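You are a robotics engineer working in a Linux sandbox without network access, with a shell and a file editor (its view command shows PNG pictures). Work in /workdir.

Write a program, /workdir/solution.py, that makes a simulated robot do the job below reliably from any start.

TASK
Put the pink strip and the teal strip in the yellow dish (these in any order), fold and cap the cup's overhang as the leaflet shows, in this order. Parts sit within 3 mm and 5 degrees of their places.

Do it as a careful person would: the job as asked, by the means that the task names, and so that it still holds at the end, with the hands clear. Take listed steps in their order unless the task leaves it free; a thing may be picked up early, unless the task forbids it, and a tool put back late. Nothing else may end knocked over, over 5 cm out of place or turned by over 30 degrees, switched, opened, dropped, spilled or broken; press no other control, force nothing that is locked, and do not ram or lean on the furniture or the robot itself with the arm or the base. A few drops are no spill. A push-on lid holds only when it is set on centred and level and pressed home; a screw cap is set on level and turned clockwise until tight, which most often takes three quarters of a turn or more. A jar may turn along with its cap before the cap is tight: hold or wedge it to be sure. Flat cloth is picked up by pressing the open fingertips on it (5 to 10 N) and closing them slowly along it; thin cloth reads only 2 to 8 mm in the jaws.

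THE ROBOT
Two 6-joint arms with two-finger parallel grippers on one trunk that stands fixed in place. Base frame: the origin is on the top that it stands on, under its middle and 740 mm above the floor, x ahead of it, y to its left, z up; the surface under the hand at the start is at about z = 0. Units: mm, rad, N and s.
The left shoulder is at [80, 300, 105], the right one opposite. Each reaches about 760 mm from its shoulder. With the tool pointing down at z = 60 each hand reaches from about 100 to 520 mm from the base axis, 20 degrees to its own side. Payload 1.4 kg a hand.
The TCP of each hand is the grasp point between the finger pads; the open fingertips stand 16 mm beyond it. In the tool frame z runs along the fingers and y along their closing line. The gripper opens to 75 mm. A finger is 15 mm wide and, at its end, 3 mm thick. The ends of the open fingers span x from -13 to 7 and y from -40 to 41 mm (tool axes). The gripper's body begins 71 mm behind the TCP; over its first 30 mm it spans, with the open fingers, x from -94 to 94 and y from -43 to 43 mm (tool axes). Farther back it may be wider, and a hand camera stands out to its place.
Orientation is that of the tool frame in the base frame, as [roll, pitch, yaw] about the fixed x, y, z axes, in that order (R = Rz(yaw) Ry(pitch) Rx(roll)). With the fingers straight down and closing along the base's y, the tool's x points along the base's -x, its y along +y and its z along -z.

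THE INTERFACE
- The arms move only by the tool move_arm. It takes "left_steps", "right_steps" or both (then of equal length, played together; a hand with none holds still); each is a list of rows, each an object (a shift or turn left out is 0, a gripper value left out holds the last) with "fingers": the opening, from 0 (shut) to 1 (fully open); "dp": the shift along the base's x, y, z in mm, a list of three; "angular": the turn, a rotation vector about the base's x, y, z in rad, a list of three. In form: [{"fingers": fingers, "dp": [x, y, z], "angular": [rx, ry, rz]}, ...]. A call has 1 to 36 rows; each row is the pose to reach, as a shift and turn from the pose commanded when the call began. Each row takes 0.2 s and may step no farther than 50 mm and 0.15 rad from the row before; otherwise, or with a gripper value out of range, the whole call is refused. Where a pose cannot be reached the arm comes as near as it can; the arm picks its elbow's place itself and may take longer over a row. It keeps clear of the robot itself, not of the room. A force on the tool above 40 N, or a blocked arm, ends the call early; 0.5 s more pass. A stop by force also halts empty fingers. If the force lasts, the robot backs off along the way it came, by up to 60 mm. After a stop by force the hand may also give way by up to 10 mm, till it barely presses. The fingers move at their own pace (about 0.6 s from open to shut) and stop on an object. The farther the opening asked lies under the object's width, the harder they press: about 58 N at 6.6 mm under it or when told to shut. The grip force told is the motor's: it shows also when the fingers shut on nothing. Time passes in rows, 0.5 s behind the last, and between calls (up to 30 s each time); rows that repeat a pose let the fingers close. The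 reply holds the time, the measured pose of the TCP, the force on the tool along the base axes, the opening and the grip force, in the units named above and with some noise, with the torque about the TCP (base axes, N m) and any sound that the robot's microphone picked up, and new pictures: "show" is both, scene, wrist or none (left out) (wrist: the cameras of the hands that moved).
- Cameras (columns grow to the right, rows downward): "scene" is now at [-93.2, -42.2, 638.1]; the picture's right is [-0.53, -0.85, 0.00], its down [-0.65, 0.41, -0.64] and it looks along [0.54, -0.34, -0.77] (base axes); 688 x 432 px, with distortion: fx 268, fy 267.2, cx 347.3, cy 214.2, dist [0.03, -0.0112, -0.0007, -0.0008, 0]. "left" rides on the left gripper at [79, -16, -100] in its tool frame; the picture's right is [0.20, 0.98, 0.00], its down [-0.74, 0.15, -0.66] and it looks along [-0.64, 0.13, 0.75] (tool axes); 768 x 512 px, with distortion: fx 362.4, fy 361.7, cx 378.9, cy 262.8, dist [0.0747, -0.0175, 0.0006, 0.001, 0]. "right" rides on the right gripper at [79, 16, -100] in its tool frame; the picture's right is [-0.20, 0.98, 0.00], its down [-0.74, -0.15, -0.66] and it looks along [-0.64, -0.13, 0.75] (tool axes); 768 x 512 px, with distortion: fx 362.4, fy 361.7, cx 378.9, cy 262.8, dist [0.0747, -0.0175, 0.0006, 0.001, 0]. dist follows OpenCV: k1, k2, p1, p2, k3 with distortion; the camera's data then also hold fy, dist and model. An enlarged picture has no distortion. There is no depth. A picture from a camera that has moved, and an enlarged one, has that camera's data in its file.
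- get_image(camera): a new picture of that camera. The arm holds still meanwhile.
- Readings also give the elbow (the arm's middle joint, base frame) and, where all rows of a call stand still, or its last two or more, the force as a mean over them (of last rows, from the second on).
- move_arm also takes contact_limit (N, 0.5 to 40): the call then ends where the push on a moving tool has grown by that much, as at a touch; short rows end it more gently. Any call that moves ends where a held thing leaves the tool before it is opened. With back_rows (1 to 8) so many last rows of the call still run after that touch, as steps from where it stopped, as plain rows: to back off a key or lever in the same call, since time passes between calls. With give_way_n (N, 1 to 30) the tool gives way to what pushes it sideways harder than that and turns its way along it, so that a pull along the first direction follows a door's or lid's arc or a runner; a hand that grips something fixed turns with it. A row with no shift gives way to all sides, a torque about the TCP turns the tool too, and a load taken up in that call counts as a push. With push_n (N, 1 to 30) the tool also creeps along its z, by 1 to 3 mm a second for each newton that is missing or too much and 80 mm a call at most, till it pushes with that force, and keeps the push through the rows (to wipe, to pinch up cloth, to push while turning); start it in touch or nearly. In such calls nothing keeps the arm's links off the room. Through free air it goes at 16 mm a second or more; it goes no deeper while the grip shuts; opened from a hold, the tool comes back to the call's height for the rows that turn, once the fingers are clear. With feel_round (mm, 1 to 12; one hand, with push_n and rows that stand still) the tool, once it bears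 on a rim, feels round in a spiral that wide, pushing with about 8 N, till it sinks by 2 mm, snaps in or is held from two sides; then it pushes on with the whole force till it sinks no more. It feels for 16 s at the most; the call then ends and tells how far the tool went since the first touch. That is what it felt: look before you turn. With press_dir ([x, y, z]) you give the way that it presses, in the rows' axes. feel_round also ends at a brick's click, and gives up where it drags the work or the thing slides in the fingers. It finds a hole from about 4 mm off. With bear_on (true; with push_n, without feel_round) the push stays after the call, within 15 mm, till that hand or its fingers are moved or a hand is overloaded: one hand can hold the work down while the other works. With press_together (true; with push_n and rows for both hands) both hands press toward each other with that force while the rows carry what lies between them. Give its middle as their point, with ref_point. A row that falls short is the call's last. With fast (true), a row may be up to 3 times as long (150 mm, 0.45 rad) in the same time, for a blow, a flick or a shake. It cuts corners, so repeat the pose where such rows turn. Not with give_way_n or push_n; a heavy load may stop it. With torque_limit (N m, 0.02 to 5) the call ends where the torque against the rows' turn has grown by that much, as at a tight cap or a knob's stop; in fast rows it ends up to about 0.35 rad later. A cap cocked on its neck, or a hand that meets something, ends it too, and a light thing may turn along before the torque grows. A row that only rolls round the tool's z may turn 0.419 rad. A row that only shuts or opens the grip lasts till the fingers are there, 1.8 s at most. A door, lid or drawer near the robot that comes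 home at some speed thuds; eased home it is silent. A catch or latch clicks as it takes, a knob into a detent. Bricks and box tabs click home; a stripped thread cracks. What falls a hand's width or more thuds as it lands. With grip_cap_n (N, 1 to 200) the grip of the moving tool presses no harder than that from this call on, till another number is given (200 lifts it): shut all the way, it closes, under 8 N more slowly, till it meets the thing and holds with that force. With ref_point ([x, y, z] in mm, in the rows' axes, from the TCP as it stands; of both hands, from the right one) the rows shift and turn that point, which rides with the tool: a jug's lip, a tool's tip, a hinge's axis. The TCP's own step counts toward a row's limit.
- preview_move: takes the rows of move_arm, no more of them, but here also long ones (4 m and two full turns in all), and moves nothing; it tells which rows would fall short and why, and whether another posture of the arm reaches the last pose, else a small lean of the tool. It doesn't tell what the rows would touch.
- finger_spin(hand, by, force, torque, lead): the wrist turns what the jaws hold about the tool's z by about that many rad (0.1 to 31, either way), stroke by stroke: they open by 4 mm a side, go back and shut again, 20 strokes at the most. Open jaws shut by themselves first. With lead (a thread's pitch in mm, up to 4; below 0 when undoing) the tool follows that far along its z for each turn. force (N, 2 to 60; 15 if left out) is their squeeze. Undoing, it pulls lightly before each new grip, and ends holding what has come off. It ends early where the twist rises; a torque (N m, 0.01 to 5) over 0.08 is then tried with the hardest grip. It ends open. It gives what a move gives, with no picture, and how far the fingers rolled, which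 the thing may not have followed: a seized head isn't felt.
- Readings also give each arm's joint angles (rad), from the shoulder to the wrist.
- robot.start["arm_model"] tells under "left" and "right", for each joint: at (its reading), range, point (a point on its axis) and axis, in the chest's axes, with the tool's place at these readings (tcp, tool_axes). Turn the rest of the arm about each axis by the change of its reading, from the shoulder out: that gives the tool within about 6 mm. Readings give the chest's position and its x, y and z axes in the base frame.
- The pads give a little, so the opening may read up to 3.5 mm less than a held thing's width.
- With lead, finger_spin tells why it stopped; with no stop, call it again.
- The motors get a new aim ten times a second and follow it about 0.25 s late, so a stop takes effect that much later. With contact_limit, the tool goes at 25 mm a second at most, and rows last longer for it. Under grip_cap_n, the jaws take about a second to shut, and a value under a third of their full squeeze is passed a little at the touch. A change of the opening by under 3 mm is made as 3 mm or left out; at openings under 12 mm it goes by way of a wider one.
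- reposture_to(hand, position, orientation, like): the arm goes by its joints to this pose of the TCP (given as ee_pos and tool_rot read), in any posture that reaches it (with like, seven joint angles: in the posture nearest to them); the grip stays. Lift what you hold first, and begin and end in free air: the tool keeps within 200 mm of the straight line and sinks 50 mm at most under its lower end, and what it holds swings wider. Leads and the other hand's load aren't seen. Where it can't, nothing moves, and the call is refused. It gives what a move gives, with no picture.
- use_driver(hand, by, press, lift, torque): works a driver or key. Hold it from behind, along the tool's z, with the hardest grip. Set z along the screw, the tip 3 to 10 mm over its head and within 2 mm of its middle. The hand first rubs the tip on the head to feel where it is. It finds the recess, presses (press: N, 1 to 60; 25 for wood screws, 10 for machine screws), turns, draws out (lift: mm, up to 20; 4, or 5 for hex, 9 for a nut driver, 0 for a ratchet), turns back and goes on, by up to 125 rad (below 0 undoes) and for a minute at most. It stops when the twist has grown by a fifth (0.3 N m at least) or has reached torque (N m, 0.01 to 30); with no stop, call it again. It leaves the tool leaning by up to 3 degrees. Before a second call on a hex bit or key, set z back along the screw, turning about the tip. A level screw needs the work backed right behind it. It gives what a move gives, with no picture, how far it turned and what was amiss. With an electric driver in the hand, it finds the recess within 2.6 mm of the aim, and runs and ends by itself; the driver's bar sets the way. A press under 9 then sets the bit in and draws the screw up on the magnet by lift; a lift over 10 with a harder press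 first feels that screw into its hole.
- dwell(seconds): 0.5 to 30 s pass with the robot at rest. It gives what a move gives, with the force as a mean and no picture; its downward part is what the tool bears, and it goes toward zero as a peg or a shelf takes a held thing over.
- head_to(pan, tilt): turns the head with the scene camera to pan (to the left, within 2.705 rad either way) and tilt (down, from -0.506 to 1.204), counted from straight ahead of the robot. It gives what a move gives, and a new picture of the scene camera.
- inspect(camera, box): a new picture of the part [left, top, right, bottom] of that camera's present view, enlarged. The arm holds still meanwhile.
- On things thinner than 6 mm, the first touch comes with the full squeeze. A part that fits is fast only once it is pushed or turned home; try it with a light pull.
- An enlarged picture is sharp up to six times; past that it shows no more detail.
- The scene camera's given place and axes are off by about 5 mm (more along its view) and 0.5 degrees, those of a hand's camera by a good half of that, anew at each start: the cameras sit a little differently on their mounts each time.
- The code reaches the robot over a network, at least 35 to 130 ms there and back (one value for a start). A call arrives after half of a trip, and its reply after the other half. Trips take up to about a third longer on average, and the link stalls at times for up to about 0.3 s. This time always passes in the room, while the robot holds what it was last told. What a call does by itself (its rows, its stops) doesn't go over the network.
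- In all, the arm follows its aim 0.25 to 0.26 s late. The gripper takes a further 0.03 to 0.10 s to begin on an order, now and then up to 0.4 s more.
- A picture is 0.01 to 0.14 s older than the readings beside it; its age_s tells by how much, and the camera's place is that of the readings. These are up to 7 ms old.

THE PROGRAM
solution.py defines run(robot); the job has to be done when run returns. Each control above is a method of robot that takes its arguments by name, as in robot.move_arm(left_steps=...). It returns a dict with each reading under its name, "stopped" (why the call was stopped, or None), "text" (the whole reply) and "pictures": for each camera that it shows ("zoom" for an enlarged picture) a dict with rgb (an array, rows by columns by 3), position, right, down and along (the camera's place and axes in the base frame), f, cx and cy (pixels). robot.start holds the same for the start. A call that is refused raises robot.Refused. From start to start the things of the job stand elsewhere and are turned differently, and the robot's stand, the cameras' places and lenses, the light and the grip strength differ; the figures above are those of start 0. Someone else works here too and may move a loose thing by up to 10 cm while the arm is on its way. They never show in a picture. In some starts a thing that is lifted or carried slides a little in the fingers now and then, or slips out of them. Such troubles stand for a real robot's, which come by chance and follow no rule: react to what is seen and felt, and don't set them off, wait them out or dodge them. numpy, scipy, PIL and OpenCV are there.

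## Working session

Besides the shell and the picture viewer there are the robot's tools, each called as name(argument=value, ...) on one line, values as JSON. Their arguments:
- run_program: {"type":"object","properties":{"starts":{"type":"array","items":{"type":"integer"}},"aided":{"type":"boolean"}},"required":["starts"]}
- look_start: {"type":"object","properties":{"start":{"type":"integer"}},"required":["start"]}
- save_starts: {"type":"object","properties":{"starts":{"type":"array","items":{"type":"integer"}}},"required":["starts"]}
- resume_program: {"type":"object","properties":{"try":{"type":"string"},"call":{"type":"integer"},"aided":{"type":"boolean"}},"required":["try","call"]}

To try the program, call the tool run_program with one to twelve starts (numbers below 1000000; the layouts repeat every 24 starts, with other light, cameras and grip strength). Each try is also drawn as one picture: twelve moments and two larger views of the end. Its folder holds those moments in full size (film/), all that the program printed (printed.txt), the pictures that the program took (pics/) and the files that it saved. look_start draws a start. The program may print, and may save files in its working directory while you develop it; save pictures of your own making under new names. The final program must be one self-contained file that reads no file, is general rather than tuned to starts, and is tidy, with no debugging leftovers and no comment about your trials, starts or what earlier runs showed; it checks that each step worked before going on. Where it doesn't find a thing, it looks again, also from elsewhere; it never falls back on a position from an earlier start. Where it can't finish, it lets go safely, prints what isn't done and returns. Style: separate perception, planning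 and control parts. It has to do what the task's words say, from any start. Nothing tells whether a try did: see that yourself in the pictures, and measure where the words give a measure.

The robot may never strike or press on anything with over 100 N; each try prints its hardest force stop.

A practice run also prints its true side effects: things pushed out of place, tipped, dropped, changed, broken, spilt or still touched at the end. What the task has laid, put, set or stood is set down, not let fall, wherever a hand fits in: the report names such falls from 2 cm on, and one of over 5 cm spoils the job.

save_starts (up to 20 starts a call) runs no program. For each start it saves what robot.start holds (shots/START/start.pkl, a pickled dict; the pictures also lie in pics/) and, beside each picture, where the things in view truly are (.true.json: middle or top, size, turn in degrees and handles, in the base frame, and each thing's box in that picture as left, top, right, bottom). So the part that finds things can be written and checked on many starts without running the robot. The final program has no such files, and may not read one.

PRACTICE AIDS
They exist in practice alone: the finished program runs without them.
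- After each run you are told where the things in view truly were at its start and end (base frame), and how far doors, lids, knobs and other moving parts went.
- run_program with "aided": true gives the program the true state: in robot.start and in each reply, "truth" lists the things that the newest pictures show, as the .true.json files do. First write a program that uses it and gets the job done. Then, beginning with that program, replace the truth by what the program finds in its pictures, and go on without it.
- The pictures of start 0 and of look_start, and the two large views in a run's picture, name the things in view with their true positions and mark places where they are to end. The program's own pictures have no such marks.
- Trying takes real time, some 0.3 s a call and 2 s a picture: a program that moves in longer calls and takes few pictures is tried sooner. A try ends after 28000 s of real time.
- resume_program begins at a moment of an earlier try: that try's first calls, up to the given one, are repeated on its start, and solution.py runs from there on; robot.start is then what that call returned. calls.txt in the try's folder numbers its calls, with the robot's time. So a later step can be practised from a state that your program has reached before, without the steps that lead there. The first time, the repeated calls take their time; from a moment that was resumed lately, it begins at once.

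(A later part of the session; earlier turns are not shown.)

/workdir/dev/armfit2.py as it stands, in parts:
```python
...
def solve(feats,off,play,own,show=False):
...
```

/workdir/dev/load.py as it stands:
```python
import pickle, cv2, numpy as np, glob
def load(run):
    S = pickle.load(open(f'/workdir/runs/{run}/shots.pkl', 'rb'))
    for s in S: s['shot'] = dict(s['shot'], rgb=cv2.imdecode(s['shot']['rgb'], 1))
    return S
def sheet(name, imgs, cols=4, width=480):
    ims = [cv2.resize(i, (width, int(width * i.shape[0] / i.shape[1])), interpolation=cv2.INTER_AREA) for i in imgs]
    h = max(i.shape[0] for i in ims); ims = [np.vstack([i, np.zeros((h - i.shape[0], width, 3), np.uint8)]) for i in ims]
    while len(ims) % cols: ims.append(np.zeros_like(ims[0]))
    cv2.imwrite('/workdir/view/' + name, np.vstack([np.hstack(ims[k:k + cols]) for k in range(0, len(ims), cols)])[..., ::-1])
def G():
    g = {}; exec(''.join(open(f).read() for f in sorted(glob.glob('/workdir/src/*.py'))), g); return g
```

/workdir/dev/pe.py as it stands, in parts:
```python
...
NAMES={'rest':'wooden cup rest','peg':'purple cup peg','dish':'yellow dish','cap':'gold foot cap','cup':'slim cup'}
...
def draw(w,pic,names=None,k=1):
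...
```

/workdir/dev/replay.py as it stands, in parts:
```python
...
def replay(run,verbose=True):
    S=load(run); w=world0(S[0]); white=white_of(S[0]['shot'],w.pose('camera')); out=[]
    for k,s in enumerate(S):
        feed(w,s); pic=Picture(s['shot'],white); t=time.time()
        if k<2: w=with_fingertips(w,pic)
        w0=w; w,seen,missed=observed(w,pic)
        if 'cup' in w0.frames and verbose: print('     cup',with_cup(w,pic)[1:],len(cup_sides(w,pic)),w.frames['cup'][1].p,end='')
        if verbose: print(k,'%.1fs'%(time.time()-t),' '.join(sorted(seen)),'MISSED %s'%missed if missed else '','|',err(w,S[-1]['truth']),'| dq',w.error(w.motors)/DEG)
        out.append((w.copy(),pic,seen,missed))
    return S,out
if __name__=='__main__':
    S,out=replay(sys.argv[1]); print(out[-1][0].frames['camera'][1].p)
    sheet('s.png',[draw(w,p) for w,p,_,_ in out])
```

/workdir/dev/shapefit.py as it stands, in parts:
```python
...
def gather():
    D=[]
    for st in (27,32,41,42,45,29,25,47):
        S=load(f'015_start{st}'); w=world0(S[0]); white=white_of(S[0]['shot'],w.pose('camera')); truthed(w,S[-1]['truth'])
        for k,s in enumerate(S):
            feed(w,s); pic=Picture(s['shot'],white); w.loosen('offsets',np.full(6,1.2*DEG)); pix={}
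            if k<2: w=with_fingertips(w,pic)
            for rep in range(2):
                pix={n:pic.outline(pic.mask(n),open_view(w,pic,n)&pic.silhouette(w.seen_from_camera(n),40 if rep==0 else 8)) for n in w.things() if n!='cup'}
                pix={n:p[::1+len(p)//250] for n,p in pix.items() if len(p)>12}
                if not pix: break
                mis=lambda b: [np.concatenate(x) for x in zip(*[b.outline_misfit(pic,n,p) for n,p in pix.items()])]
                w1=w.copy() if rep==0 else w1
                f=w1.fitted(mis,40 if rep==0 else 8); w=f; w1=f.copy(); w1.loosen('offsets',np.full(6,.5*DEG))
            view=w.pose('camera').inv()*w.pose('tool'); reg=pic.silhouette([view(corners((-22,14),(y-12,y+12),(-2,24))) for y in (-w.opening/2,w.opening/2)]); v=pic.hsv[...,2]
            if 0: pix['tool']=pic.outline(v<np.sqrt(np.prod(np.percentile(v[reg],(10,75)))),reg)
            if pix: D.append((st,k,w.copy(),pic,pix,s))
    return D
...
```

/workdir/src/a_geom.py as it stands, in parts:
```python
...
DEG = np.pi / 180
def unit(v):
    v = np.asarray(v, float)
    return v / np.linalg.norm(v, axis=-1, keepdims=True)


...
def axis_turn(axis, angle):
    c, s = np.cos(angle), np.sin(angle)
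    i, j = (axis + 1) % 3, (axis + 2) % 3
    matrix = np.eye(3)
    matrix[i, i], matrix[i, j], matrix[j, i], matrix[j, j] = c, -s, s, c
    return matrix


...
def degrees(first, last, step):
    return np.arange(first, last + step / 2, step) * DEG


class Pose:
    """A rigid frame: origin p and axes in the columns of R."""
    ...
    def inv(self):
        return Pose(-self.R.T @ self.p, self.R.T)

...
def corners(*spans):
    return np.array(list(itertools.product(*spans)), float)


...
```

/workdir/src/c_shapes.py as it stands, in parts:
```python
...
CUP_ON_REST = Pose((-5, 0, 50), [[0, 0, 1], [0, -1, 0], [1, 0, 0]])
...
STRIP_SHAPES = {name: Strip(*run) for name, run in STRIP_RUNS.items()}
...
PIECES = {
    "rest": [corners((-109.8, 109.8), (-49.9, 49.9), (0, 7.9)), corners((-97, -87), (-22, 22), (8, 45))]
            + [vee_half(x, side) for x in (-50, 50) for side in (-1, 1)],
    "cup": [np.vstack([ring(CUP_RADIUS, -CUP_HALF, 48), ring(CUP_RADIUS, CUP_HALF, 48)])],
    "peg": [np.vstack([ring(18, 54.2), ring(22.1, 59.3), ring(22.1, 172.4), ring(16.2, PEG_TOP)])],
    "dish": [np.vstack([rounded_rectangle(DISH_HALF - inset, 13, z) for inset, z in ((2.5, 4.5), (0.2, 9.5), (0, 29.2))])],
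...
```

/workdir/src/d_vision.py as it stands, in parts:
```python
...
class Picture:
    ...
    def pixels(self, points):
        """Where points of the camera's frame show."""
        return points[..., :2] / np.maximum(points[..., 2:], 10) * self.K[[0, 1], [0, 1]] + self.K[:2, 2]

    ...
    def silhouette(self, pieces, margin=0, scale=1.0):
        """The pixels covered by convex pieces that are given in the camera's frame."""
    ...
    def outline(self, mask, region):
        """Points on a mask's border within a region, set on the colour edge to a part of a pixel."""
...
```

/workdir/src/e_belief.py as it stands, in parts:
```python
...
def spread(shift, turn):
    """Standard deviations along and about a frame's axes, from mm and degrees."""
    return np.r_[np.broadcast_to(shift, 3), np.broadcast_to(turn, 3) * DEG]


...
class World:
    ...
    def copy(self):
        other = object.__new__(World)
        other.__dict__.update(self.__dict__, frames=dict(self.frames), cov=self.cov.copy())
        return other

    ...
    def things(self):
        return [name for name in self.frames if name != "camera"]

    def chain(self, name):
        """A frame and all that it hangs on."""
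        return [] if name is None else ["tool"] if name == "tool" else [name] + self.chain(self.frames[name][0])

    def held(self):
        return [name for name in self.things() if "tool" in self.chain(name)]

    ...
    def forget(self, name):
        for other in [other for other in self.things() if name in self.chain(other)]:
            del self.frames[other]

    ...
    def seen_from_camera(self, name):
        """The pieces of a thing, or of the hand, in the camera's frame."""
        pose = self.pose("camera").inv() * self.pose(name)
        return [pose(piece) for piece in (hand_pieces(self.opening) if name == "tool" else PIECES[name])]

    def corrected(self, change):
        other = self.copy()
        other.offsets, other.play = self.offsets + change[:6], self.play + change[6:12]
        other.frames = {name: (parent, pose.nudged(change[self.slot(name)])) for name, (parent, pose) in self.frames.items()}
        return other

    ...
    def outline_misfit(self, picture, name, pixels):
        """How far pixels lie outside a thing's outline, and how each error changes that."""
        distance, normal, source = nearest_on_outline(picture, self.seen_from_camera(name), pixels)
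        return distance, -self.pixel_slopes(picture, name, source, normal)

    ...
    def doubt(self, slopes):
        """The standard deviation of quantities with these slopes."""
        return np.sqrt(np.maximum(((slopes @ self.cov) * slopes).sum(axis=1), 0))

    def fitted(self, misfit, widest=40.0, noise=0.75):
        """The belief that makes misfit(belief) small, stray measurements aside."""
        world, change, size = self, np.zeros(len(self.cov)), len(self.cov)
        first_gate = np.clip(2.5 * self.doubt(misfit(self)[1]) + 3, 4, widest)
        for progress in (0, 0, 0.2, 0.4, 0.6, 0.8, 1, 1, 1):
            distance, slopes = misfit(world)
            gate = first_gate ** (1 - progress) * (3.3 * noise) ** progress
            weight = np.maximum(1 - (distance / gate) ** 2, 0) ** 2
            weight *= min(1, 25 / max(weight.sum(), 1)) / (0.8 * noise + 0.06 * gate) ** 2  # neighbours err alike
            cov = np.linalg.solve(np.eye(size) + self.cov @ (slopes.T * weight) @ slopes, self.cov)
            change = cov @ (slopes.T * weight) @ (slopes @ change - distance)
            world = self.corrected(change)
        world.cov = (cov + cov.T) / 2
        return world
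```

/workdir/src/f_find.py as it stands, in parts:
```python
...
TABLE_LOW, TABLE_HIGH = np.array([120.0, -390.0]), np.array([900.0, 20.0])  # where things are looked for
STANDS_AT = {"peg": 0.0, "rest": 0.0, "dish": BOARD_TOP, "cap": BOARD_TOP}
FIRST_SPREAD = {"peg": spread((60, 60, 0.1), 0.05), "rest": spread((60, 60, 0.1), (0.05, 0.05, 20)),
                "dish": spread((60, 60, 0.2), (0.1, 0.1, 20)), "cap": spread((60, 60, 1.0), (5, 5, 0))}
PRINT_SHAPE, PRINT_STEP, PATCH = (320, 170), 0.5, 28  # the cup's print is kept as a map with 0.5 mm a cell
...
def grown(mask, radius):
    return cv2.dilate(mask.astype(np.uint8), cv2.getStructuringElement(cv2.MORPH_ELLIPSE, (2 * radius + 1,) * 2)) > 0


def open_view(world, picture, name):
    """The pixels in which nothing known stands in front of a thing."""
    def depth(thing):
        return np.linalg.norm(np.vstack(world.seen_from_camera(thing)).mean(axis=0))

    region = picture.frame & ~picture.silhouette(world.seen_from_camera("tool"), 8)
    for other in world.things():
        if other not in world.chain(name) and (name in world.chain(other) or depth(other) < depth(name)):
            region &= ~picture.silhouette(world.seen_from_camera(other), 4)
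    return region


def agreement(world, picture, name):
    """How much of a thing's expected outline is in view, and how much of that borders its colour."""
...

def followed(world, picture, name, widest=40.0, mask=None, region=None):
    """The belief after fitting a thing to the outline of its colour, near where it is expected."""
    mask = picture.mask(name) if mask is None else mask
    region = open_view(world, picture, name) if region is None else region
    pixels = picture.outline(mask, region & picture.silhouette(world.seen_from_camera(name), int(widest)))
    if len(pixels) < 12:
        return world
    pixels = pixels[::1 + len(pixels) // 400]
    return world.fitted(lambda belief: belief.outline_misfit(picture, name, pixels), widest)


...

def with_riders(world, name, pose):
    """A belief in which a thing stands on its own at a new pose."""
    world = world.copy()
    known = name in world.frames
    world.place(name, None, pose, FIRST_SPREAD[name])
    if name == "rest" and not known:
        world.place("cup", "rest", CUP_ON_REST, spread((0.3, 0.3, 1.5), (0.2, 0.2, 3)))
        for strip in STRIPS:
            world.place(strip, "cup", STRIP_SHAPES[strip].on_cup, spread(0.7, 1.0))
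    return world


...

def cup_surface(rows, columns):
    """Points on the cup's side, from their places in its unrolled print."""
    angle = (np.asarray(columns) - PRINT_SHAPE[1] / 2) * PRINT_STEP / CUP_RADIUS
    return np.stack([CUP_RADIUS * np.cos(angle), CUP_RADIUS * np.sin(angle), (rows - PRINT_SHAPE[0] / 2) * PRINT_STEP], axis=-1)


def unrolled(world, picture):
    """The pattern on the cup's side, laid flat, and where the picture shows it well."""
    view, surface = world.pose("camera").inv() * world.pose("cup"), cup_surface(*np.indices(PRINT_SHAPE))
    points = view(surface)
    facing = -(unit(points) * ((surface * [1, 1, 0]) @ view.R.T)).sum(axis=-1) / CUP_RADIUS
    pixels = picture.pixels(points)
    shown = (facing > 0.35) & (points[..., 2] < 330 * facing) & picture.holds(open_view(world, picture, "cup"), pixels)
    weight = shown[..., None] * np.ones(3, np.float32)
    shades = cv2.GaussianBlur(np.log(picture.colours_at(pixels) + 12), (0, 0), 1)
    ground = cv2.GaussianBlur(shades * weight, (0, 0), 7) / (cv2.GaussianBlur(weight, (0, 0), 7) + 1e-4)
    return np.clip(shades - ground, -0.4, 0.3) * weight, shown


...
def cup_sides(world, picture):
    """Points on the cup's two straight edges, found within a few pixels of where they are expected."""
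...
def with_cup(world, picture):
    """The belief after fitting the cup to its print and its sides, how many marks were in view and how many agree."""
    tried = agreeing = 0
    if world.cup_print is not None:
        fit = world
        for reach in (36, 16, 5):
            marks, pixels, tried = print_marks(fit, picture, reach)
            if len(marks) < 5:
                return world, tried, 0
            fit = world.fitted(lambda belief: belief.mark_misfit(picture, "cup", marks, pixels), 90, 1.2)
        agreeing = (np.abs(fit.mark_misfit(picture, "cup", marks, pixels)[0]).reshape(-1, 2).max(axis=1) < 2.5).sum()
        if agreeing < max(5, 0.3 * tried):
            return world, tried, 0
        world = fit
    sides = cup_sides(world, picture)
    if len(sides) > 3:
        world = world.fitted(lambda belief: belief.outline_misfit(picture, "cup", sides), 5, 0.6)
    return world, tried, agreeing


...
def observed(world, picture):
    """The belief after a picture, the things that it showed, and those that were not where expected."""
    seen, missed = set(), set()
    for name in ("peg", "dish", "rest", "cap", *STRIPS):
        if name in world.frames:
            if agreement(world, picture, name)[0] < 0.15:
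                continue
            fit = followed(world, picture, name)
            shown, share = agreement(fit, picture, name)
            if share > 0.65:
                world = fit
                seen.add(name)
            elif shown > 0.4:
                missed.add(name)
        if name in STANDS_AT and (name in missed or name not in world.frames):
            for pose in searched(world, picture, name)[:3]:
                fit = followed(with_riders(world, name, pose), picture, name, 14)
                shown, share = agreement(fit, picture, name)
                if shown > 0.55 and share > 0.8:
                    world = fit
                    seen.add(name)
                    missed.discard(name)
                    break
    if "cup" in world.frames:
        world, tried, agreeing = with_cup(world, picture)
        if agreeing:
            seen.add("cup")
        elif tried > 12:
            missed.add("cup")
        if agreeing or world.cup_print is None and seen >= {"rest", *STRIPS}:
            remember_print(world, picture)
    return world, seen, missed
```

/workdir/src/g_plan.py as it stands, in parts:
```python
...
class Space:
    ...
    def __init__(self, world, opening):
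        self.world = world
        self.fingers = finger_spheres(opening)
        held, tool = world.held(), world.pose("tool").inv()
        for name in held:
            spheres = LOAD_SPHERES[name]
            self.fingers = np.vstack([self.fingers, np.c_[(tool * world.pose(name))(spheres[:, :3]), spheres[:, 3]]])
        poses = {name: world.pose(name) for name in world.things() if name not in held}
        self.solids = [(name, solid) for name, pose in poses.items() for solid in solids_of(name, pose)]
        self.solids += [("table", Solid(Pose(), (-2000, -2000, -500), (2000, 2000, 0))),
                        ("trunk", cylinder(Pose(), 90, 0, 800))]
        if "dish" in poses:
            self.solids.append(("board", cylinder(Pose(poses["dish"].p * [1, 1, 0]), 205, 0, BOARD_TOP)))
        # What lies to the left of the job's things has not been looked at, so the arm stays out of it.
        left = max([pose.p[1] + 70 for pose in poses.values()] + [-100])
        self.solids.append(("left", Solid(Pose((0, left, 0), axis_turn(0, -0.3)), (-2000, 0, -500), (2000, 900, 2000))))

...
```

View /workdir/view/s.png

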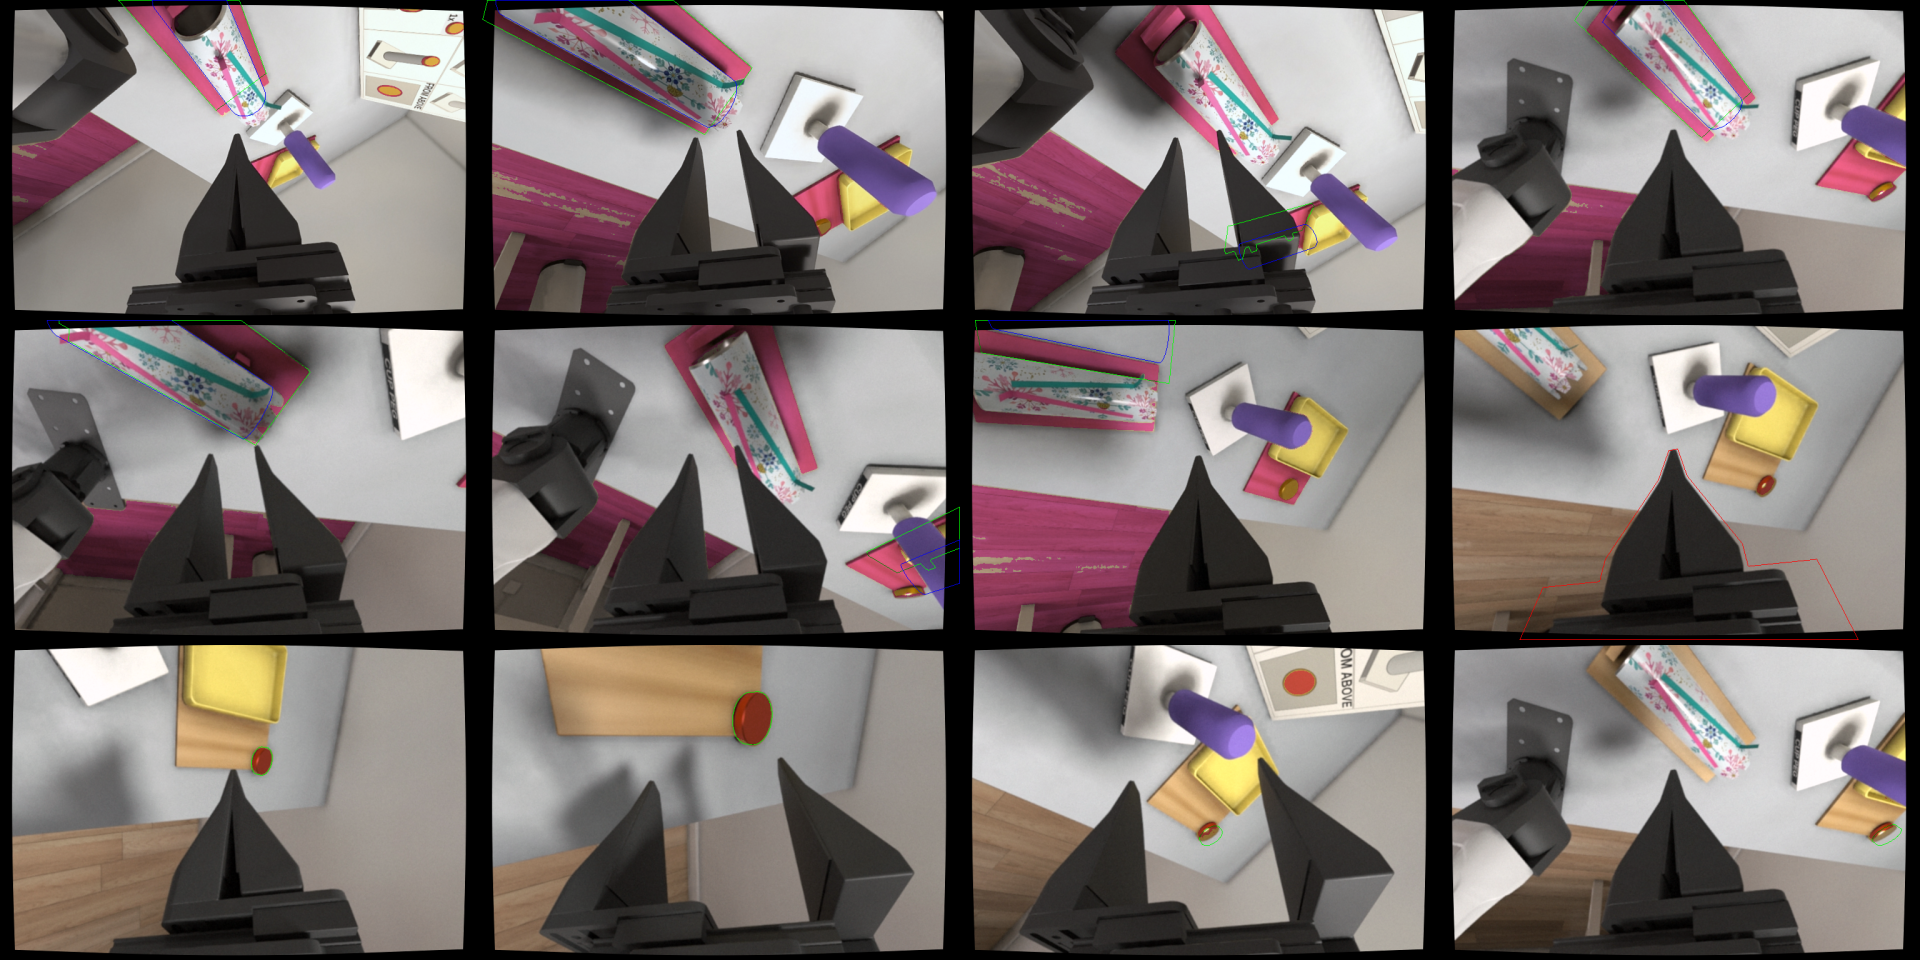

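```bash
cd /workdir; cat > dev/ed.py <<'EOF'
def sub(p,*pairs):
    p='/workdir/'+p; s=open(p).read()
    for a,b in pairs:
        assert s.count(a)>=1,(p,a); s=s.replace(a,b)
    open(p,'w').write(s)
def cut(p,a,b,new):
    p='/workdir/'+p; s=open(p).read(); i=s.index(a); j=s.index(b,i) if b else len(s); open(p,'w').write(s[:i]+new+s[j:])
EOF
python3 - <<'EOF'
import sys; sys.path.insert(0,'dev')
from ed import *
F='src/f_find.py'
sub(F,('spread((60, 60, 1.0), (5, 5, 0))','spread((60, 60, 2.5), (8, 8, 0))'))
cut(F,'def with_riders','def cup_surface','''def on_level(picture, camera, pixels, height):
    """Where pixels' rays meet a level plane."""
    rays = picture.rays(pixels) @ camera.R.T
    return camera.p + rays * (height - camera.p[2]) / np.minimum(rays[..., 2:], -1e-3)


def patches(mask):
    """The largest connected patches of a mask."""
    _, labels, stats, _ = cv2.connectedComponentsWithStats(mask.astype(np.uint8))
    areas = stats[1:, cv2.CC_STAT_AREA]
    return [labels == k + 1 for k in np.argsort(-areas)[:5] if areas[k] > 25]


def rest_by_strips(world, picture):
    """Where the rest stands, going by the strips on its cup: the teal one lies left of the pink one."""
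    strips = [on_level(picture, world.pose("camera"), np.argwhere(patch)[:, ::-1], 75)[:, :2]
              for name in STRIPS for patch in patches(picture.mask(name))[:1]]
    if len(strips) < 2:
        return []
    pink, teal = (strip.mean(axis=0) for strip in strips)
    x, y = np.linalg.eigh(sum(np.cov(strip.T) for strip in strips))[1][:, 1]
    side = np.sign((teal - pink) @ [-y, x])
    return [Pose([*(pink + teal) / 2, 0], axis_turn(2, np.arctan2(side * y, side * x) + 0.12))]


def searched(world, picture, name):
    """Poses at which a thing's shape covers a patch of its colour, the best first."""
    camera, riders = world.pose("camera"), world.riders(name)
    others = [other for other in world.things() if other not in (name, *riders, "rest", "dish")]
    hidden = picture.silhouette(sum((world.seen_from_camera(other) for other in others + ["tool"]), []), 4)
    region = (picture.frame & ~hidden)[::2, ::2]
    mask = picture.mask(name)[::2, ::2] & region
    turns = name in ("rest", "dish")

    def pose_of(x, y, yaw):
        return Pose((x, y, STANDS_AT[name]), axis_turn(2, yaw))

    def overlap(place, patch):
        view = camera.inv() * pose_of(*place)
        shape = picture.silhouette([view(piece) for piece in PIECES[name]], scale=0.5) & region
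        wanted = patch | mask & shape
        if name == "rest" and "cup" in riders:
            shape &= ~picture.silhouette([(view * CUP_ON_REST)(PIECES["cup"][0])], scale=0.5)
        return (shape & wanted).sum() / max((shape | wanted).sum(), 1)

    def climb(place, patch):
        best = overlap(place, patch)
        for size in (24, 12, 6, 3):
            moves = np.diag([size, size, size / 100])[:3 if turns else 2]
            for _ in range(8):
                score, step = max(((overlap(place + move, patch), move) for move in (*moves, *-moves)), key=lambda pair: pair[0])
                if score <= best:
                    break
                best, place = score, place + step
        return best, pose_of(*place[:2], (place[2] + np.pi / 2) % np.pi - np.pi / 2)

    found = []
    for patch in patches(mask):
        height = STANDS_AT[name] + np.vstack(PIECES[name])[:, 2].mean()
        spot = on_level(picture, camera, 2 * np.argwhere(patch).mean(axis=0)[::-1], height)
        if on_table(spot) and unit(camera.p - spot)[2] > 0.2:
            found += [climb(np.r_[spot[:2], yaw], patch) for yaw in (degrees(-60, 60, 40) if turns else [0.0])]
    return [pose for score, pose in sorted(found, key=lambda pair: -pair[0]) if score > 0.55]


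def on_table(point):
    return np.all(point[:2] > TABLE_LOW) and np.all(point[:2] < TABLE_HIGH)


def found_anew(world, picture, name):
    """The belief after finding a thing anywhere in the picture; None if it does not show."""
    if name == "rest" and not world.riders(name) and name not in world.frames:
        poses = rest_by_strips(world, picture)
    else:
        poses = searched(world, picture, name)[:4]
        if name == "rest" and set(STRIPS) <= set(world.riders(name)):
            poses = rest_by_strips(world, picture) + poses
    for pose in poses:
        fit = world.copy()
        fit.place(name, None, pose, FIRST_SPREAD[name])
        if name == "rest" and name not in world.frames:
            fit.place("cup", "rest", CUP_ON_REST, spread((0.3, 0.3, 1.5), (0.2, 0.2, 3)))
            for strip in STRIPS:
                fit.place(strip, "cup", STRIP_SHAPES[strip].on_cup, spread(0.5, 0.7))
        family = [strip for strip in STRIPS if name == "rest" and strip in fit.riders(name)] + [name]
        for member in family:
            fit = followed(fit, picture, member, 30 if member in STRIPS else 14)
        checks = [agreement(fit, picture, member) for member in family]
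        least_shown = 0.22 if name == "rest" else 0.55
        if on_table(fit.pose(name).p) and all(shown > least_shown and share > 0.8 for shown, share in checks):
            return fit
    return None


''')
cut(F,'''        if name in STANDS_AT and (name in missed''','''    if "cup" in world.frames:
        world, tried''','''        if name in STANDS_AT and (name in missed or name not in world.frames):
            fit = found_anew(world, picture, name)
            if fit is not None:
                world = fit
                seen.add(name)
                missed.discard(name)
''')
sub(F,('    if name == "rest" and not world.riders(name) and name not in world.frames:','    if name == "rest" and name not in world.frames:'),
 ('elif shown > 0.4:','elif shown > (0.22 if name == "rest" else 0.4):'))
sub('src/e_belief.py',('''    def held(self):
        return [name for name in self.things() if "tool" in self.chain(name)]''','''    def riders(self, name):
        """The things that hang on a frame."""
        return [other for other in self.things() if name in self.chain(other)[1:]]'''),
 ('''        for other in [other for other in self.things() if name in self.chain(other)]:
            del self.frames[other]''','''        for other in self.riders(name) + [name]:
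            self.frames.pop(other, None)'''))
sub('src/g_plan.py',('world.held()','world.riders("tool")'))
sub('dev/replay.py',("        if 'cup' in w0.frames and verbose: print('     cup',with_cup(w,pic)[1:],len(cup_sides(w,pic)),w.frames['cup'][1].p,end='')\n",""),
 ("if verbose: print(k,","if verbose is True or verbose and (missed or k==len(S)-1 or set(w.things())-set(w0.things())): print(k,"),("replay(sys.argv[1]); print(out[-1][0].frames['camera'][1].p)","replay(sys.argv[1],True if len(sys.argv)<3 else 2)"))
EOF
for s in 32 27 41 42 45 29 25 47; do echo $s; python3 dev/replay.py 015_start$s q | cut -d'|' -f1,2; done
```

```text
32
1 0.3s cap dish peg  |  peg [-0.  1.] dish [1. 1.]-0 cap [ 1. -2.] z-0.6 t0/0 
2 0.5s cap dish peg pink rest teal  |  rest [0. 2.]-1 peg [ 1. -1.] dish [ 2. -3.]-0 cap [ 4. -5.] z-2.0 t0/0 
5 0.1s cap MISSED {'dish'} |  rest [-3.  1.]+0 peg [-3.  2.] dish [-3.  4.]+0 cap [-1.  4.] z-0.9 t0/0 
7 0.2s dish peg pink rest MISSED {'teal'} |  rest [-2.  4.]+0 peg [-2.  4.] dish [-2.  7.]+0 cap [1. 6.] z-0.9 t1/0 
11 0.4s cup pink rest teal  |  rest [-3.  2.]+0 peg [-4.  4.] dish [-4.  9.]+1 cap [-0.  8.] z-0.9 t1/0 
27
1 0.2s cap dish  |  dish [ 14. -18.]-5 cap [ -2. -22.] z-0.1 t0/0 
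2 0.3s cap dish peg  |  peg [11.  1.] dish [13. -2.]-1 cap [12. -5.] z-2.4 t2/0 
11 0.1s   |  peg [10.  4.] dish [12.  9.]+0 cap [14.  7.] z-1.0 t1/0 
41
1 0.1s dish  |  dish [-4.  5.]-2 
2 0.2s dish peg  |  peg [-10.   8.] dish [-10.  10.]+0 
4 0.0s cap  |  peg [-6.  8.] dish [-6. 10.]+0 cap [11.  9.] z+3.2 t7/14 
6 0.1s dish peg MISSED {'cap'} |  peg [-8.  8.] dish [-9. 11.]+1 cap [10. 11.] z+3.6 t7/14 
7 0.2s dish peg MISSED {'cap'} |  peg [-8.  8.] dish [-10.  11.]+1 cap [10. 11.] z+3.5 t7/14 
9 0.2s peg MISSED {'cap'} |  peg [-8.  8.] dish [-10.  11.]+1 cap [ 9. 11.] z+3.5 t7/14 
10 0.1s   |  peg [-8.  8.] dish [-10.  11.]+1 cap [ 9. 11.] z+3.5 t7/14 
42
0 0.2s cap  |  cap [9. 2.] z+2.3 t10/10 
2 0.3s cap dish peg  |  peg [ 6. -4.] dish [ 5. -5.]+1 cap [ 7. -4.] z-2.6 t9/10 
11 0.3s dish peg  |  peg [ 9. -4.] dish [ 9. -5.]-0 cap [10. -3.] z-2.1 t9/10 
45
1 0.2s cap dish  |  dish [-1.  9.]-1 cap [-2.  7.] z-1.2 t1/0 
2 0.2s cap dish peg  |  peg [0. 6.] dish [1. 7.]-0 cap [4. 6.] z-3.3 t1/0 
11 0.3s cap pink rest teal  |  rest [-1.  5.]+0 peg [-1.  6.] dish [-1.  7.]-0 cap [1. 6.] z-2.0 t0/0 
29
0 0.1s cap  |  cap [7. 0.] z-0.3 t2/0 
1 0.2s cap dish  |  dish [-2.  1.]-0 cap [-0.  2.] z-2.4 t1/0 
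2 0.2s cap dish peg  |  peg [-1. -1.] dish [-1. -2.]+0 cap [ 2. -1.] z-2.7 t1/0 
11 0.3s pink rest teal  |  rest [-5. -1.]-1 peg [-0. -1.] dish [-0. -3.]-0 cap [ 0. -1.] z-1.1 t1/0 
25
0 0.3s cap  |  cap [ 9. -6.] z-0.2 t2/0 
1 0.2s cap dish  |  dish [-0. -5.]-0 cap [ 5. -4.] z-2.6 t1/0 
2 0.2s cap dish peg  |  peg [-2. -4.] dish [-5. -3.]+0 cap [-2. -3.] z-1.0 t1/0 
11 0.4s pink rest teal  |  rest [ 1. -3.]+0 peg [ 2. -3.] dish [ 1. -3.]-0 cap [ 0. -2.] z+0.4 t1/0 
47
1 0.2s cap dish  |  dish [-2.  8.]-1 cap [-5.  6.] z-0.8 t0/0 
2 0.1s cap dish peg  |  peg [0. 4.] dish [2. 6.]-0 cap [5. 4.] z-2.8 t2/0 
8 0.4s dish peg pink rest teal MISSED {'cap'} |  rest [-2.  4.]+0 peg [-3.  4.] dish [-2.  7.]-0 cap [1. 6.] z-1.2 t1/0 
9 0.5s cup peg pink rest teal MISSED {'cap'} |  rest [-3.  4.]+0 peg [-2.  5.] dish [-2.  7.]+0 cap [1. 6.] z-1.2 t1/0 
11 0.3s cup pink rest teal  |  rest [-2.  3.]+0 peg [-2.  4.] dish [-1.  7.]+0 cap [1. 6.] z-1.2 t1/0 
```

```bash
cd /workdir; python3 - <<'EOF'
import sys; sys.path.insert(0,'dev')
from replay import *
ims=[]
for st,ks in ((27,(8,9,10)),(41,(7,8,9)),(42,(8,9))):
    S,out=replay(f'015_start{st}',False); T=S[-1]['truth'][NAMES['rest']]
    for k in ks:
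        w,pic,_,_=out[k]; fit=w.copy(); pose=rest_by_strips(w,pic)[0]; print(st,k,(pose.p[:2]-T['centre'][:2]).round(),round(np.arctan2(pose.R[1,0],pose.R[0,0])/DEG-T['yaw']),end=' ')
        fit.place('rest',None,pose,FIRST_SPREAD['rest']); fit.place("cup", "rest", CUP_ON_REST, spread((0.3, 0.3, 1.5), (0.2, 0.2, 3)))
        for strip in STRIPS: fit.place(strip, "cup", STRIP_SHAPES[strip].on_cup, spread(0.5, 0.7))
        for m in (*STRIPS,'rest'): fit=followed(fit,pic,m,30 if m in STRIPS else 14)
        print(np.array([agreement(fit,pic,m) for m in (*STRIPS,'rest')]).ravel()*100); ims.append(draw(fit,pic,['rest',*STRIPS]))
for st in (45,29,25):
    S,out=replay(f'015_start{st}',False)
    print(st,[(k,o[0].cup_print and round(o[0].cup_print[1].mean(),2),with_cup(o[0],o[1])[1:]) for k,o in enumerate(out) if 'cup' in o[0].frames])
    pr=out[-1][0].cup_print; ims.append(cv2.resize(np.clip(pr[0]*300+128,0,255).astype(np.uint8).transpose(1,0,2),(768,408)))
S,out=replay('015_start41',False); w,pic=out[4][:2]; ims.append(draw(w,pic,['cap'],4)[300:800,1500:2250])
sheet('s.png',ims)
EOF
```

```text
27 8 [-5.  2.] 9 [94.  90.2 81.  75.7 37.6 99. ]
27 9 [-7.  2.] 9 [64.  95.  69.8 79.8 35.  93.1]
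27 10 [-2.  2.] 9 [ 87.4  93.8  77.   79.3  51.3 100. ]
41 7 [-19.   9.] 8 [ 82.9  91.   77.2  69.3  46.3 100. ]
41 8 [-23.  11.] 11 [77.5 89.6 75.5 59.8 18.  53. ]
41 9 [-20.  10.] 11 [66.2 41.2 81.9 80.9 60.  78.2]
42 8 [-13.   1.] 0 [ 93.2  80.   75.   44.   19.1 100. ]
42 9 [37. -9.] 9 [33.4 58.2 55.4 30.5 24.9 69.3]
45 [(11, np.float64(0.24), (12, np.int64(12)))]
29 [(11, np.float64(0.23), (8, np.int64(8)))]
25 [(11, np.float64(0.24), (12, np.int64(12)))]
```

View /workdir/view/s.png

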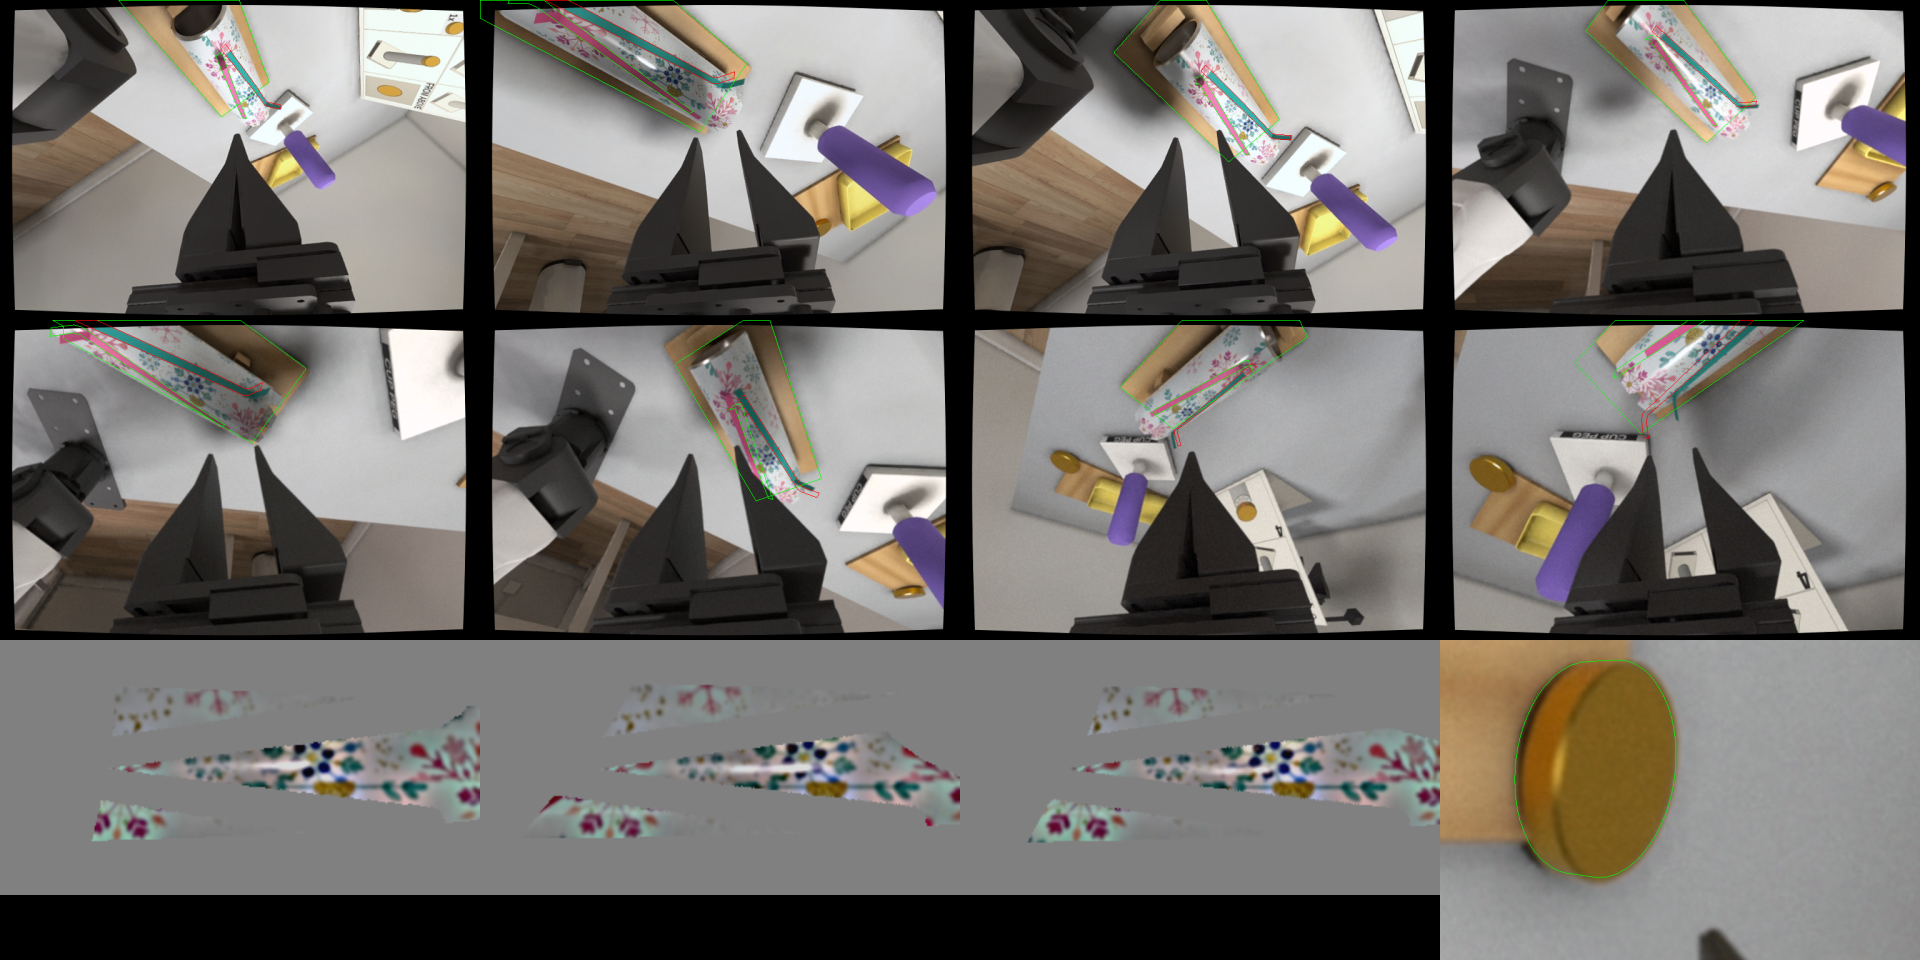

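```bash
cd /workdir; python3 - <<'EOF'
import sys; sys.path.insert(0,'dev')
from ed import *
F='src/f_find.py'
cut(F,'def followed(','def on_level','''def fitted_outlines(world, picture, outlines, widest, noise=0.75):
    """The belief that brings things' outlines onto the given pixels."""
    outlines = {name: pixels[::1 + len(pixels) // 300] for name, pixels in outlines.items() if len(pixels) > 3}

    def misfit(belief):
        return [np.concatenate(part) for part in zip(*(belief.outline_misfit(picture, *item) for item in outlines.items()))]

    return world.fitted(misfit, widest, noise, 25 * len(outlines)) if outlines else world


def followed(world, picture, names, widest=40):
    """The belief after fitting things to the outlines of their colours, near where they are expected."""
    fit = world
    for reach in (widest, 8):
        near = {name: open_view(fit, picture, name) & picture.silhouette(fit.seen_from_camera(name), reach) for name in names}
        fit = fitted_outlines(world, picture, {name: picture.outline(picture.mask(name), near[name]) for name in names}, reach, start=fit)
    return fit


def with_fingertips(world, picture):
    """The belief after finding the dark fingertips, which tell how the camera sits on the hand."""
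    view = world.pose("camera").inv() * world.pose("tool")
    tips = [view(corners((-22, 14), (y - 12, y + 12), (-2, 24))) for y in (-world.opening / 2, world.opening / 2)]
    region, value = picture.silhouette(tips), picture.hsv[..., 2]
    dark = value < np.sqrt(np.prod(np.percentile(value[region], (10, 75))))
    return fitted_outlines(world, picture, {"tool": picture.outline(dark, region)}, 20, 0.5)


''')
sub(F,('def fitted_outlines(world, picture, outlines, widest, noise=0.75):','def fitted_outlines(world, picture, outlines, widest, noise=0.75, start=None):'),
 ('return world.fitted(misfit, widest, noise, 25 * len(outlines)) if outlines else world','return world.fitted(misfit, widest, noise, 25 * len(outlines), start) if outlines else world'),
 (' + 0.12))]',' - 0.04))]'),
 ('''        for member in family:
            fit = followed(fit, picture, member, 30 if member in STRIPS else 14)
''','''        fit = followed(fit, picture, family, 30 if len(family) > 1 else 14)
'''),
 ('fit = followed(world, picture, name)','fit = followed(world, picture, [name])'),
 ('shown > least_shown and share > 0.8','shown > least_shown and share > 0.72'),
 ('''    sides = cup_sides(world, picture)
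    if len(sides) > 3:
        world = world.fitted(lambda belief: belief.outline_misfit(picture, "cup", sides), 5, 0.6)
    return world, tried, agreeing''','''    return fitted_outlines(world, picture, {"cup": cup_sides(world, picture)}, 5, 0.6), tried, agreeing'''),
 ('"cup", marks, pixels), 90, 1.2)','"cup", marks, pixels), 90, 1.2, 25, fit)'),
 ('(facing > 0.35) & (points[..., 2] < 330 * facing)','(facing > 0.3) & (points[..., 2] < 450 * facing)'),
 ('world.seen_from_camera(other), 4)\n    return region','world.seen_from_camera(other), 2 if other in STRIPS else 4)\n    return region'),
 ('    mask = picture.mask(name)\n    border = grown(mask, 3) & grown(~mask, 2)','    mask = picture.mask(name)\n    border = grown(mask, 3) & grown(~mask, 2)'))
E='src/e_belief.py'
cut(E,'    def fitted(',None,'''    def fitted(self, misfit, widest, noise, count, start=None):
        """The belief that makes misfit(belief) small, stray measurements aside, beginning at the belief start.

        As neighbouring measurements err alike, all of them together weigh no more than count do.
        """
        size = len(self.cov)
        world, change = (self, np.zeros(size)) if start in (None, self) else (start, start.change)
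        first_gate = np.clip(2.5 * self.doubt(misfit(world)[1]) + 3, 4, widest)
        for progress in (0, 0, 0.2, 0.4, 0.6, 0.8, 1, 1):
            distance, slopes = misfit(world)
            gate = first_gate ** (1 - progress) * (3.3 * noise) ** progress
            weight = np.maximum(1 - (distance / gate) ** 2, 0) ** 2
            weight *= min(1, count / max(weight.sum(), 1)) / (0.8 * noise + 0.06 * gate) ** 2
            cov = np.linalg.solve(np.eye(size) + self.cov @ (slopes.T * weight) @ slopes, self.cov)
            change = cov @ (slopes.T * weight) @ (slopes @ change - distance)
            world = self.corrected(change)
        world.cov, world.change = (cov + cov.T) / 2, change
        return world
''')
EOF
for s in 32 27 41 42 45 29 25 47; do echo $s; python3 dev/replay.py 015_start$s q | cut -d'|' -f1,2 | awk '/rest/ && !d {print; d=1; next} /MISSED/ {print; next} {l=$0} END {print l}'; done
```

```text
32
2 0.5s cap dish peg pink rest teal  |  rest [-0.  2.]-1 peg [ 1. -1.] dish [ 2. -3.]-0 cap [ 4. -5.] z-1.9 t0/0 
5 0.2s cap MISSED {'dish'} |  rest [-3.  1.]+0 peg [-4.  3.] dish [-4.  5.]+0 cap [-1.  4.] z-0.9 t1/0 
7 0.4s cup dish peg pink rest MISSED {'teal'} |  rest [-2.  4.]+0 peg [-2.  4.] dish [-2.  7.]+0 cap [1. 6.] z-0.9 t1/0 
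11 0.5s cup pink rest teal  |  rest [-3.  2.]+1 peg [-4.  5.] dish [-4.  9.]+1 cap [-0.  9.] z-1.0 t1/0 
27
8 0.4s dish peg pink rest teal  |  rest [7. 3.]+0 peg [9. 5.] dish [11. 10.]+0 cap [12.  8.] z-1.1 t0/0 
11 0.4s cup pink rest teal  |  rest [11.  3.]+0 peg [10.  4.] dish [13.  8.]+0 cap [14.  6.] z-1.2 t1/0 
41
6 0.1s dish peg MISSED {'cap'} |  peg [-7.  8.] dish [-9. 11.]+1 cap [10. 11.] z+3.7 t7/14 
7 0.3s dish peg MISSED {'cap'} |  peg [-7.  8.] dish [-9. 11.]+1 cap [10. 11.] z+3.7 t7/14 
9 0.5s peg pink rest teal MISSED {'cap'} |  rest [-8.  4.]+1 peg [-7.  8.] dish [-9. 10.]+1 cap [10. 10.] z+3.6 t7/14 
10 0.4s cup pink rest MISSED {'teal'} |  rest [-8.  4.]+1 peg [-7.  8.] dish [-9. 10.]+1 cap [11. 10.] z+3.5 t7/14 
3 0.1s cap dish  |  peg [-8.  7.] dish [-8.  8.]+0 cap [-7.  7.] z-2.8 t10/14 
42
11 0.5s dish peg pink rest teal  |  rest [ 8. -1.]-1 peg [ 9. -4.] dish [ 9. -6.]-0 cap [10. -4.] z-2.1 t9/10 
2 0.4s cap dish peg  |  peg [ 6. -4.] dish [ 5. -4.]+1 cap [ 7. -4.] z-2.6 t9/10 
45
2 0.5s cap dish peg pink rest teal  |  rest [-0.  6.]-0 peg [-0.  6.] dish [1. 7.]-0 cap [4. 6.] z-3.3 t1/0 
8 0.4s cap cup pink rest MISSED {'teal'} |  rest [-2.  5.]+0 peg [-2.  5.] dish [-2.  7.]-0 cap [0. 6.] z-1.9 t1/0 
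11 0.5s cap cup pink rest teal  |  rest [-2.  4.]+0 peg [-2.  5.] dish [-2.  7.]-0 cap [0. 6.] z-1.8 t0/0 
29
9 0.5s cap dish pink rest teal  |  rest [-1.  0.]-0 peg [-1. -1.] dish [-1. -3.]-0 cap [-0. -2.] z-0.9 t1/0 
11 0.4s cup pink rest teal  |  rest [-1.  0.]-0 peg [-1. -1.] dish [-1. -2.]-0 cap [-0. -1.] z-0.9 t1/0 
25
9 0.5s cap dish peg pink rest teal  |  rest [ 1. -3.]+0 peg [ 1. -3.] dish [-1. -2.]+0 cap [-1. -2.] z+0.5 t1/0 
11 0.4s cup pink rest teal  |  rest [ 2. -3.]-0 peg [ 1. -3.] dish [ 0. -2.]-0 cap [-0. -2.] z+0.5 t1/0 
47
8 0.6s dish peg pink rest teal MISSED {'cap'} |  rest [-2.  4.]+0 peg [-3.  4.] dish [-2.  7.]-0 cap [1. 6.] z-1.2 t1/0 
9 0.6s cup peg pink rest teal MISSED {'cap'} |  rest [-3.  4.]+0 peg [-3.  5.] dish [-2.  7.]+0 cap [1. 6.] z-1.2 t1/0 
11 0.4s cup pink rest teal  |  rest [-3.  3.]+0 peg [-2.  4.] dish [-2.  7.]+0 cap [1. 6.] z-1.2 t1/0 
```

```bash
cd /workdir; python3 - <<'EOF'
import sys; sys.path.insert(0,'dev')
from pe import *
import json
def truth_of(s):
    T = {}
    for f in glob.glob(f'/workdir/shots/{s}/pics/*.true.json'):
        t = json.load(open(f)); t = t if isinstance(t, list) else t.get('things', t)
        T.update({k['name']: k for k in t})
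    return T
for n in range(24):
    T=truth_of(n); f=lambda k:(T[k]['centre'][:2]+[T[k]['yaw']]) if k in T else None
    L=T.get('leaflet'); c=T.get(NAMES['cap']); I=lambda v:v and [int(x) for x in v]
    front=L and min((Pose(L['centre'],axis_turn(2,L['yaw']*DEG))(corners((-210,210),(-96,96),(0,))))[:,1])
    print(n,'leaf',front and int(front),'rest',I(f(NAMES['rest'])),'peg',I(f(NAMES['peg'])),'dish',I(f(NAMES['dish'])),'board',I(f('small pine board')),'cap',c and (I(c['centre']),c['tilt'],int(np.hypot(c['centre'][0]-60,c['centre'][1]+300))))
EOF
```

```text
0 leaf -7 rest [240, -187, -14] peg [489, -107, 68] dish [731, -146, -2] board [729, -192, -2] cap ([670, -292, 14], 0, 610)
1 leaf 50 rest [216, -185, -3] peg [455, -161, -88] dish [656, -134, 23] board [685, -170, 7] cap ([709, -284, 14], 0, 649)
2 leaf 9 rest [251, -161, 4] peg [456, -167, -72] dish [677, -150, -6] board [672, -195, -6] cap ([592, -289, 14], 0, 532)
3 leaf 0 rest [228, -199, 4] peg [471, -140, 114] dish [749, -147, -23] board [731, -189, -23] cap ([749, -289, 14], 0, 689)
4 leaf 12 rest [263, -174, 6] peg [507, -92, 6] dish [748, -136, 5] board [753, -182, 5] cap ([734, -290, 14], 0, 674)
5 leaf 25 rest [303, -207, -9] peg [492, -62, -92] dish [741, -153, -26] board [721, -195, -26] cap ([615, -261, 14], 0, 556)
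6 leaf 11 rest [231, -149, -11] peg [490, -149, -178] dish [700, -131, 4] board [703, -176, 4] cap ([640, -290, 14], 0, 580)
7 leaf 5 rest [278, -180, -1] peg [508, -77, -4] dish None board None cap ([654, -266, 14], 0, 594)
8 leaf 34 rest [290, -209, 15] peg [526, -152, -42] dish [773, -134, -2] board [771, -180, -2] cap ([804, -261, 14], 0, 745)
9 leaf 31 rest [220, -156, -1] peg [477, -128, -64] dish [742, -128, -5] board [738, -174, -5] cap ([804, -291, 14], 0, 744)
10 leaf 13 rest [196, -149, -8] peg [428, -164, -148] dish [655, -109, 8] board [661, -155, 8] cap ([616, -254, 14], 0, 557)
11 leaf -3 rest [275, -202, 10] peg [528, -108, 95] dish [786, -144, -16] board [773, -188, -16] cap ([761, -284, 14], 0, 701)
12 leaf -3 rest [272, -196, -13] peg [475, -161, -93] dish None board None cap ([755, -275, 14], 15, 695)
13 leaf 39 rest [253, -148, -6] peg [488, -66, 22] dish [722, -145, -4] board [719, -191, -4] cap ([764, -277, 14], 0, 704)
14 leaf 37 rest [211, -178, -12] peg [470, -142, -60] dish [750, -134, -22] board [733, -176, -22] cap ([650, -227, 14], 0, 594)
15 leaf 30 rest [260, -200, -35] peg [481, -155, -150] dish [730, -114, -10] board [722, -160, -10] cap ([633, -270, 13], 14, 573)
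16 leaf 6 rest [234, -175, 4] peg [470, -139, 24] dish [697, -123, -9] board [690, -168, -9] cap ([755, -263, 14], 0, 695)
17 leaf 11 rest [222, -149, -26] peg [478, -127, -56] dish [686, -109, 1] board [687, -155, 1] cap ([780, -254, 13], 14, 721)
18 leaf 21 rest [244, -211, -8] peg [474, -175, -46] dish [660, -110, 98] board [690, -162, 0] cap ([606, -292, 11], 10, 546)
19 leaf 6 rest [269, -164, 3] peg [478, -124, 175] dish [721, -108, -14] board [710, -152, -14] cap ([746, -239, 14], 0, 688)
20 leaf 12 rest [264, -169, 22] peg [523, -107, 67] dish [788, -146, -11] board [779, -191, -11] cap ([816, -275, 14], 0, 756)
21 leaf 29 rest [268, -200, -37] peg [518, -70, -21] dish [788, -142, -28] board [766, -183, -28] cap ([684, -246, 14], 0, 626)
22 leaf -11 rest [234, -180, -14] peg [483, -107, -4] dish [724, -127, -13] board [714, -172, -13] cap ([698, -280, 14], 0, 638)
23 leaf 19 rest [229, -164, 10] peg [483, -79, 5] dish [756, -115, -22] board [739, -158, -22] cap ([749, -277, 14], 0, 689)
```

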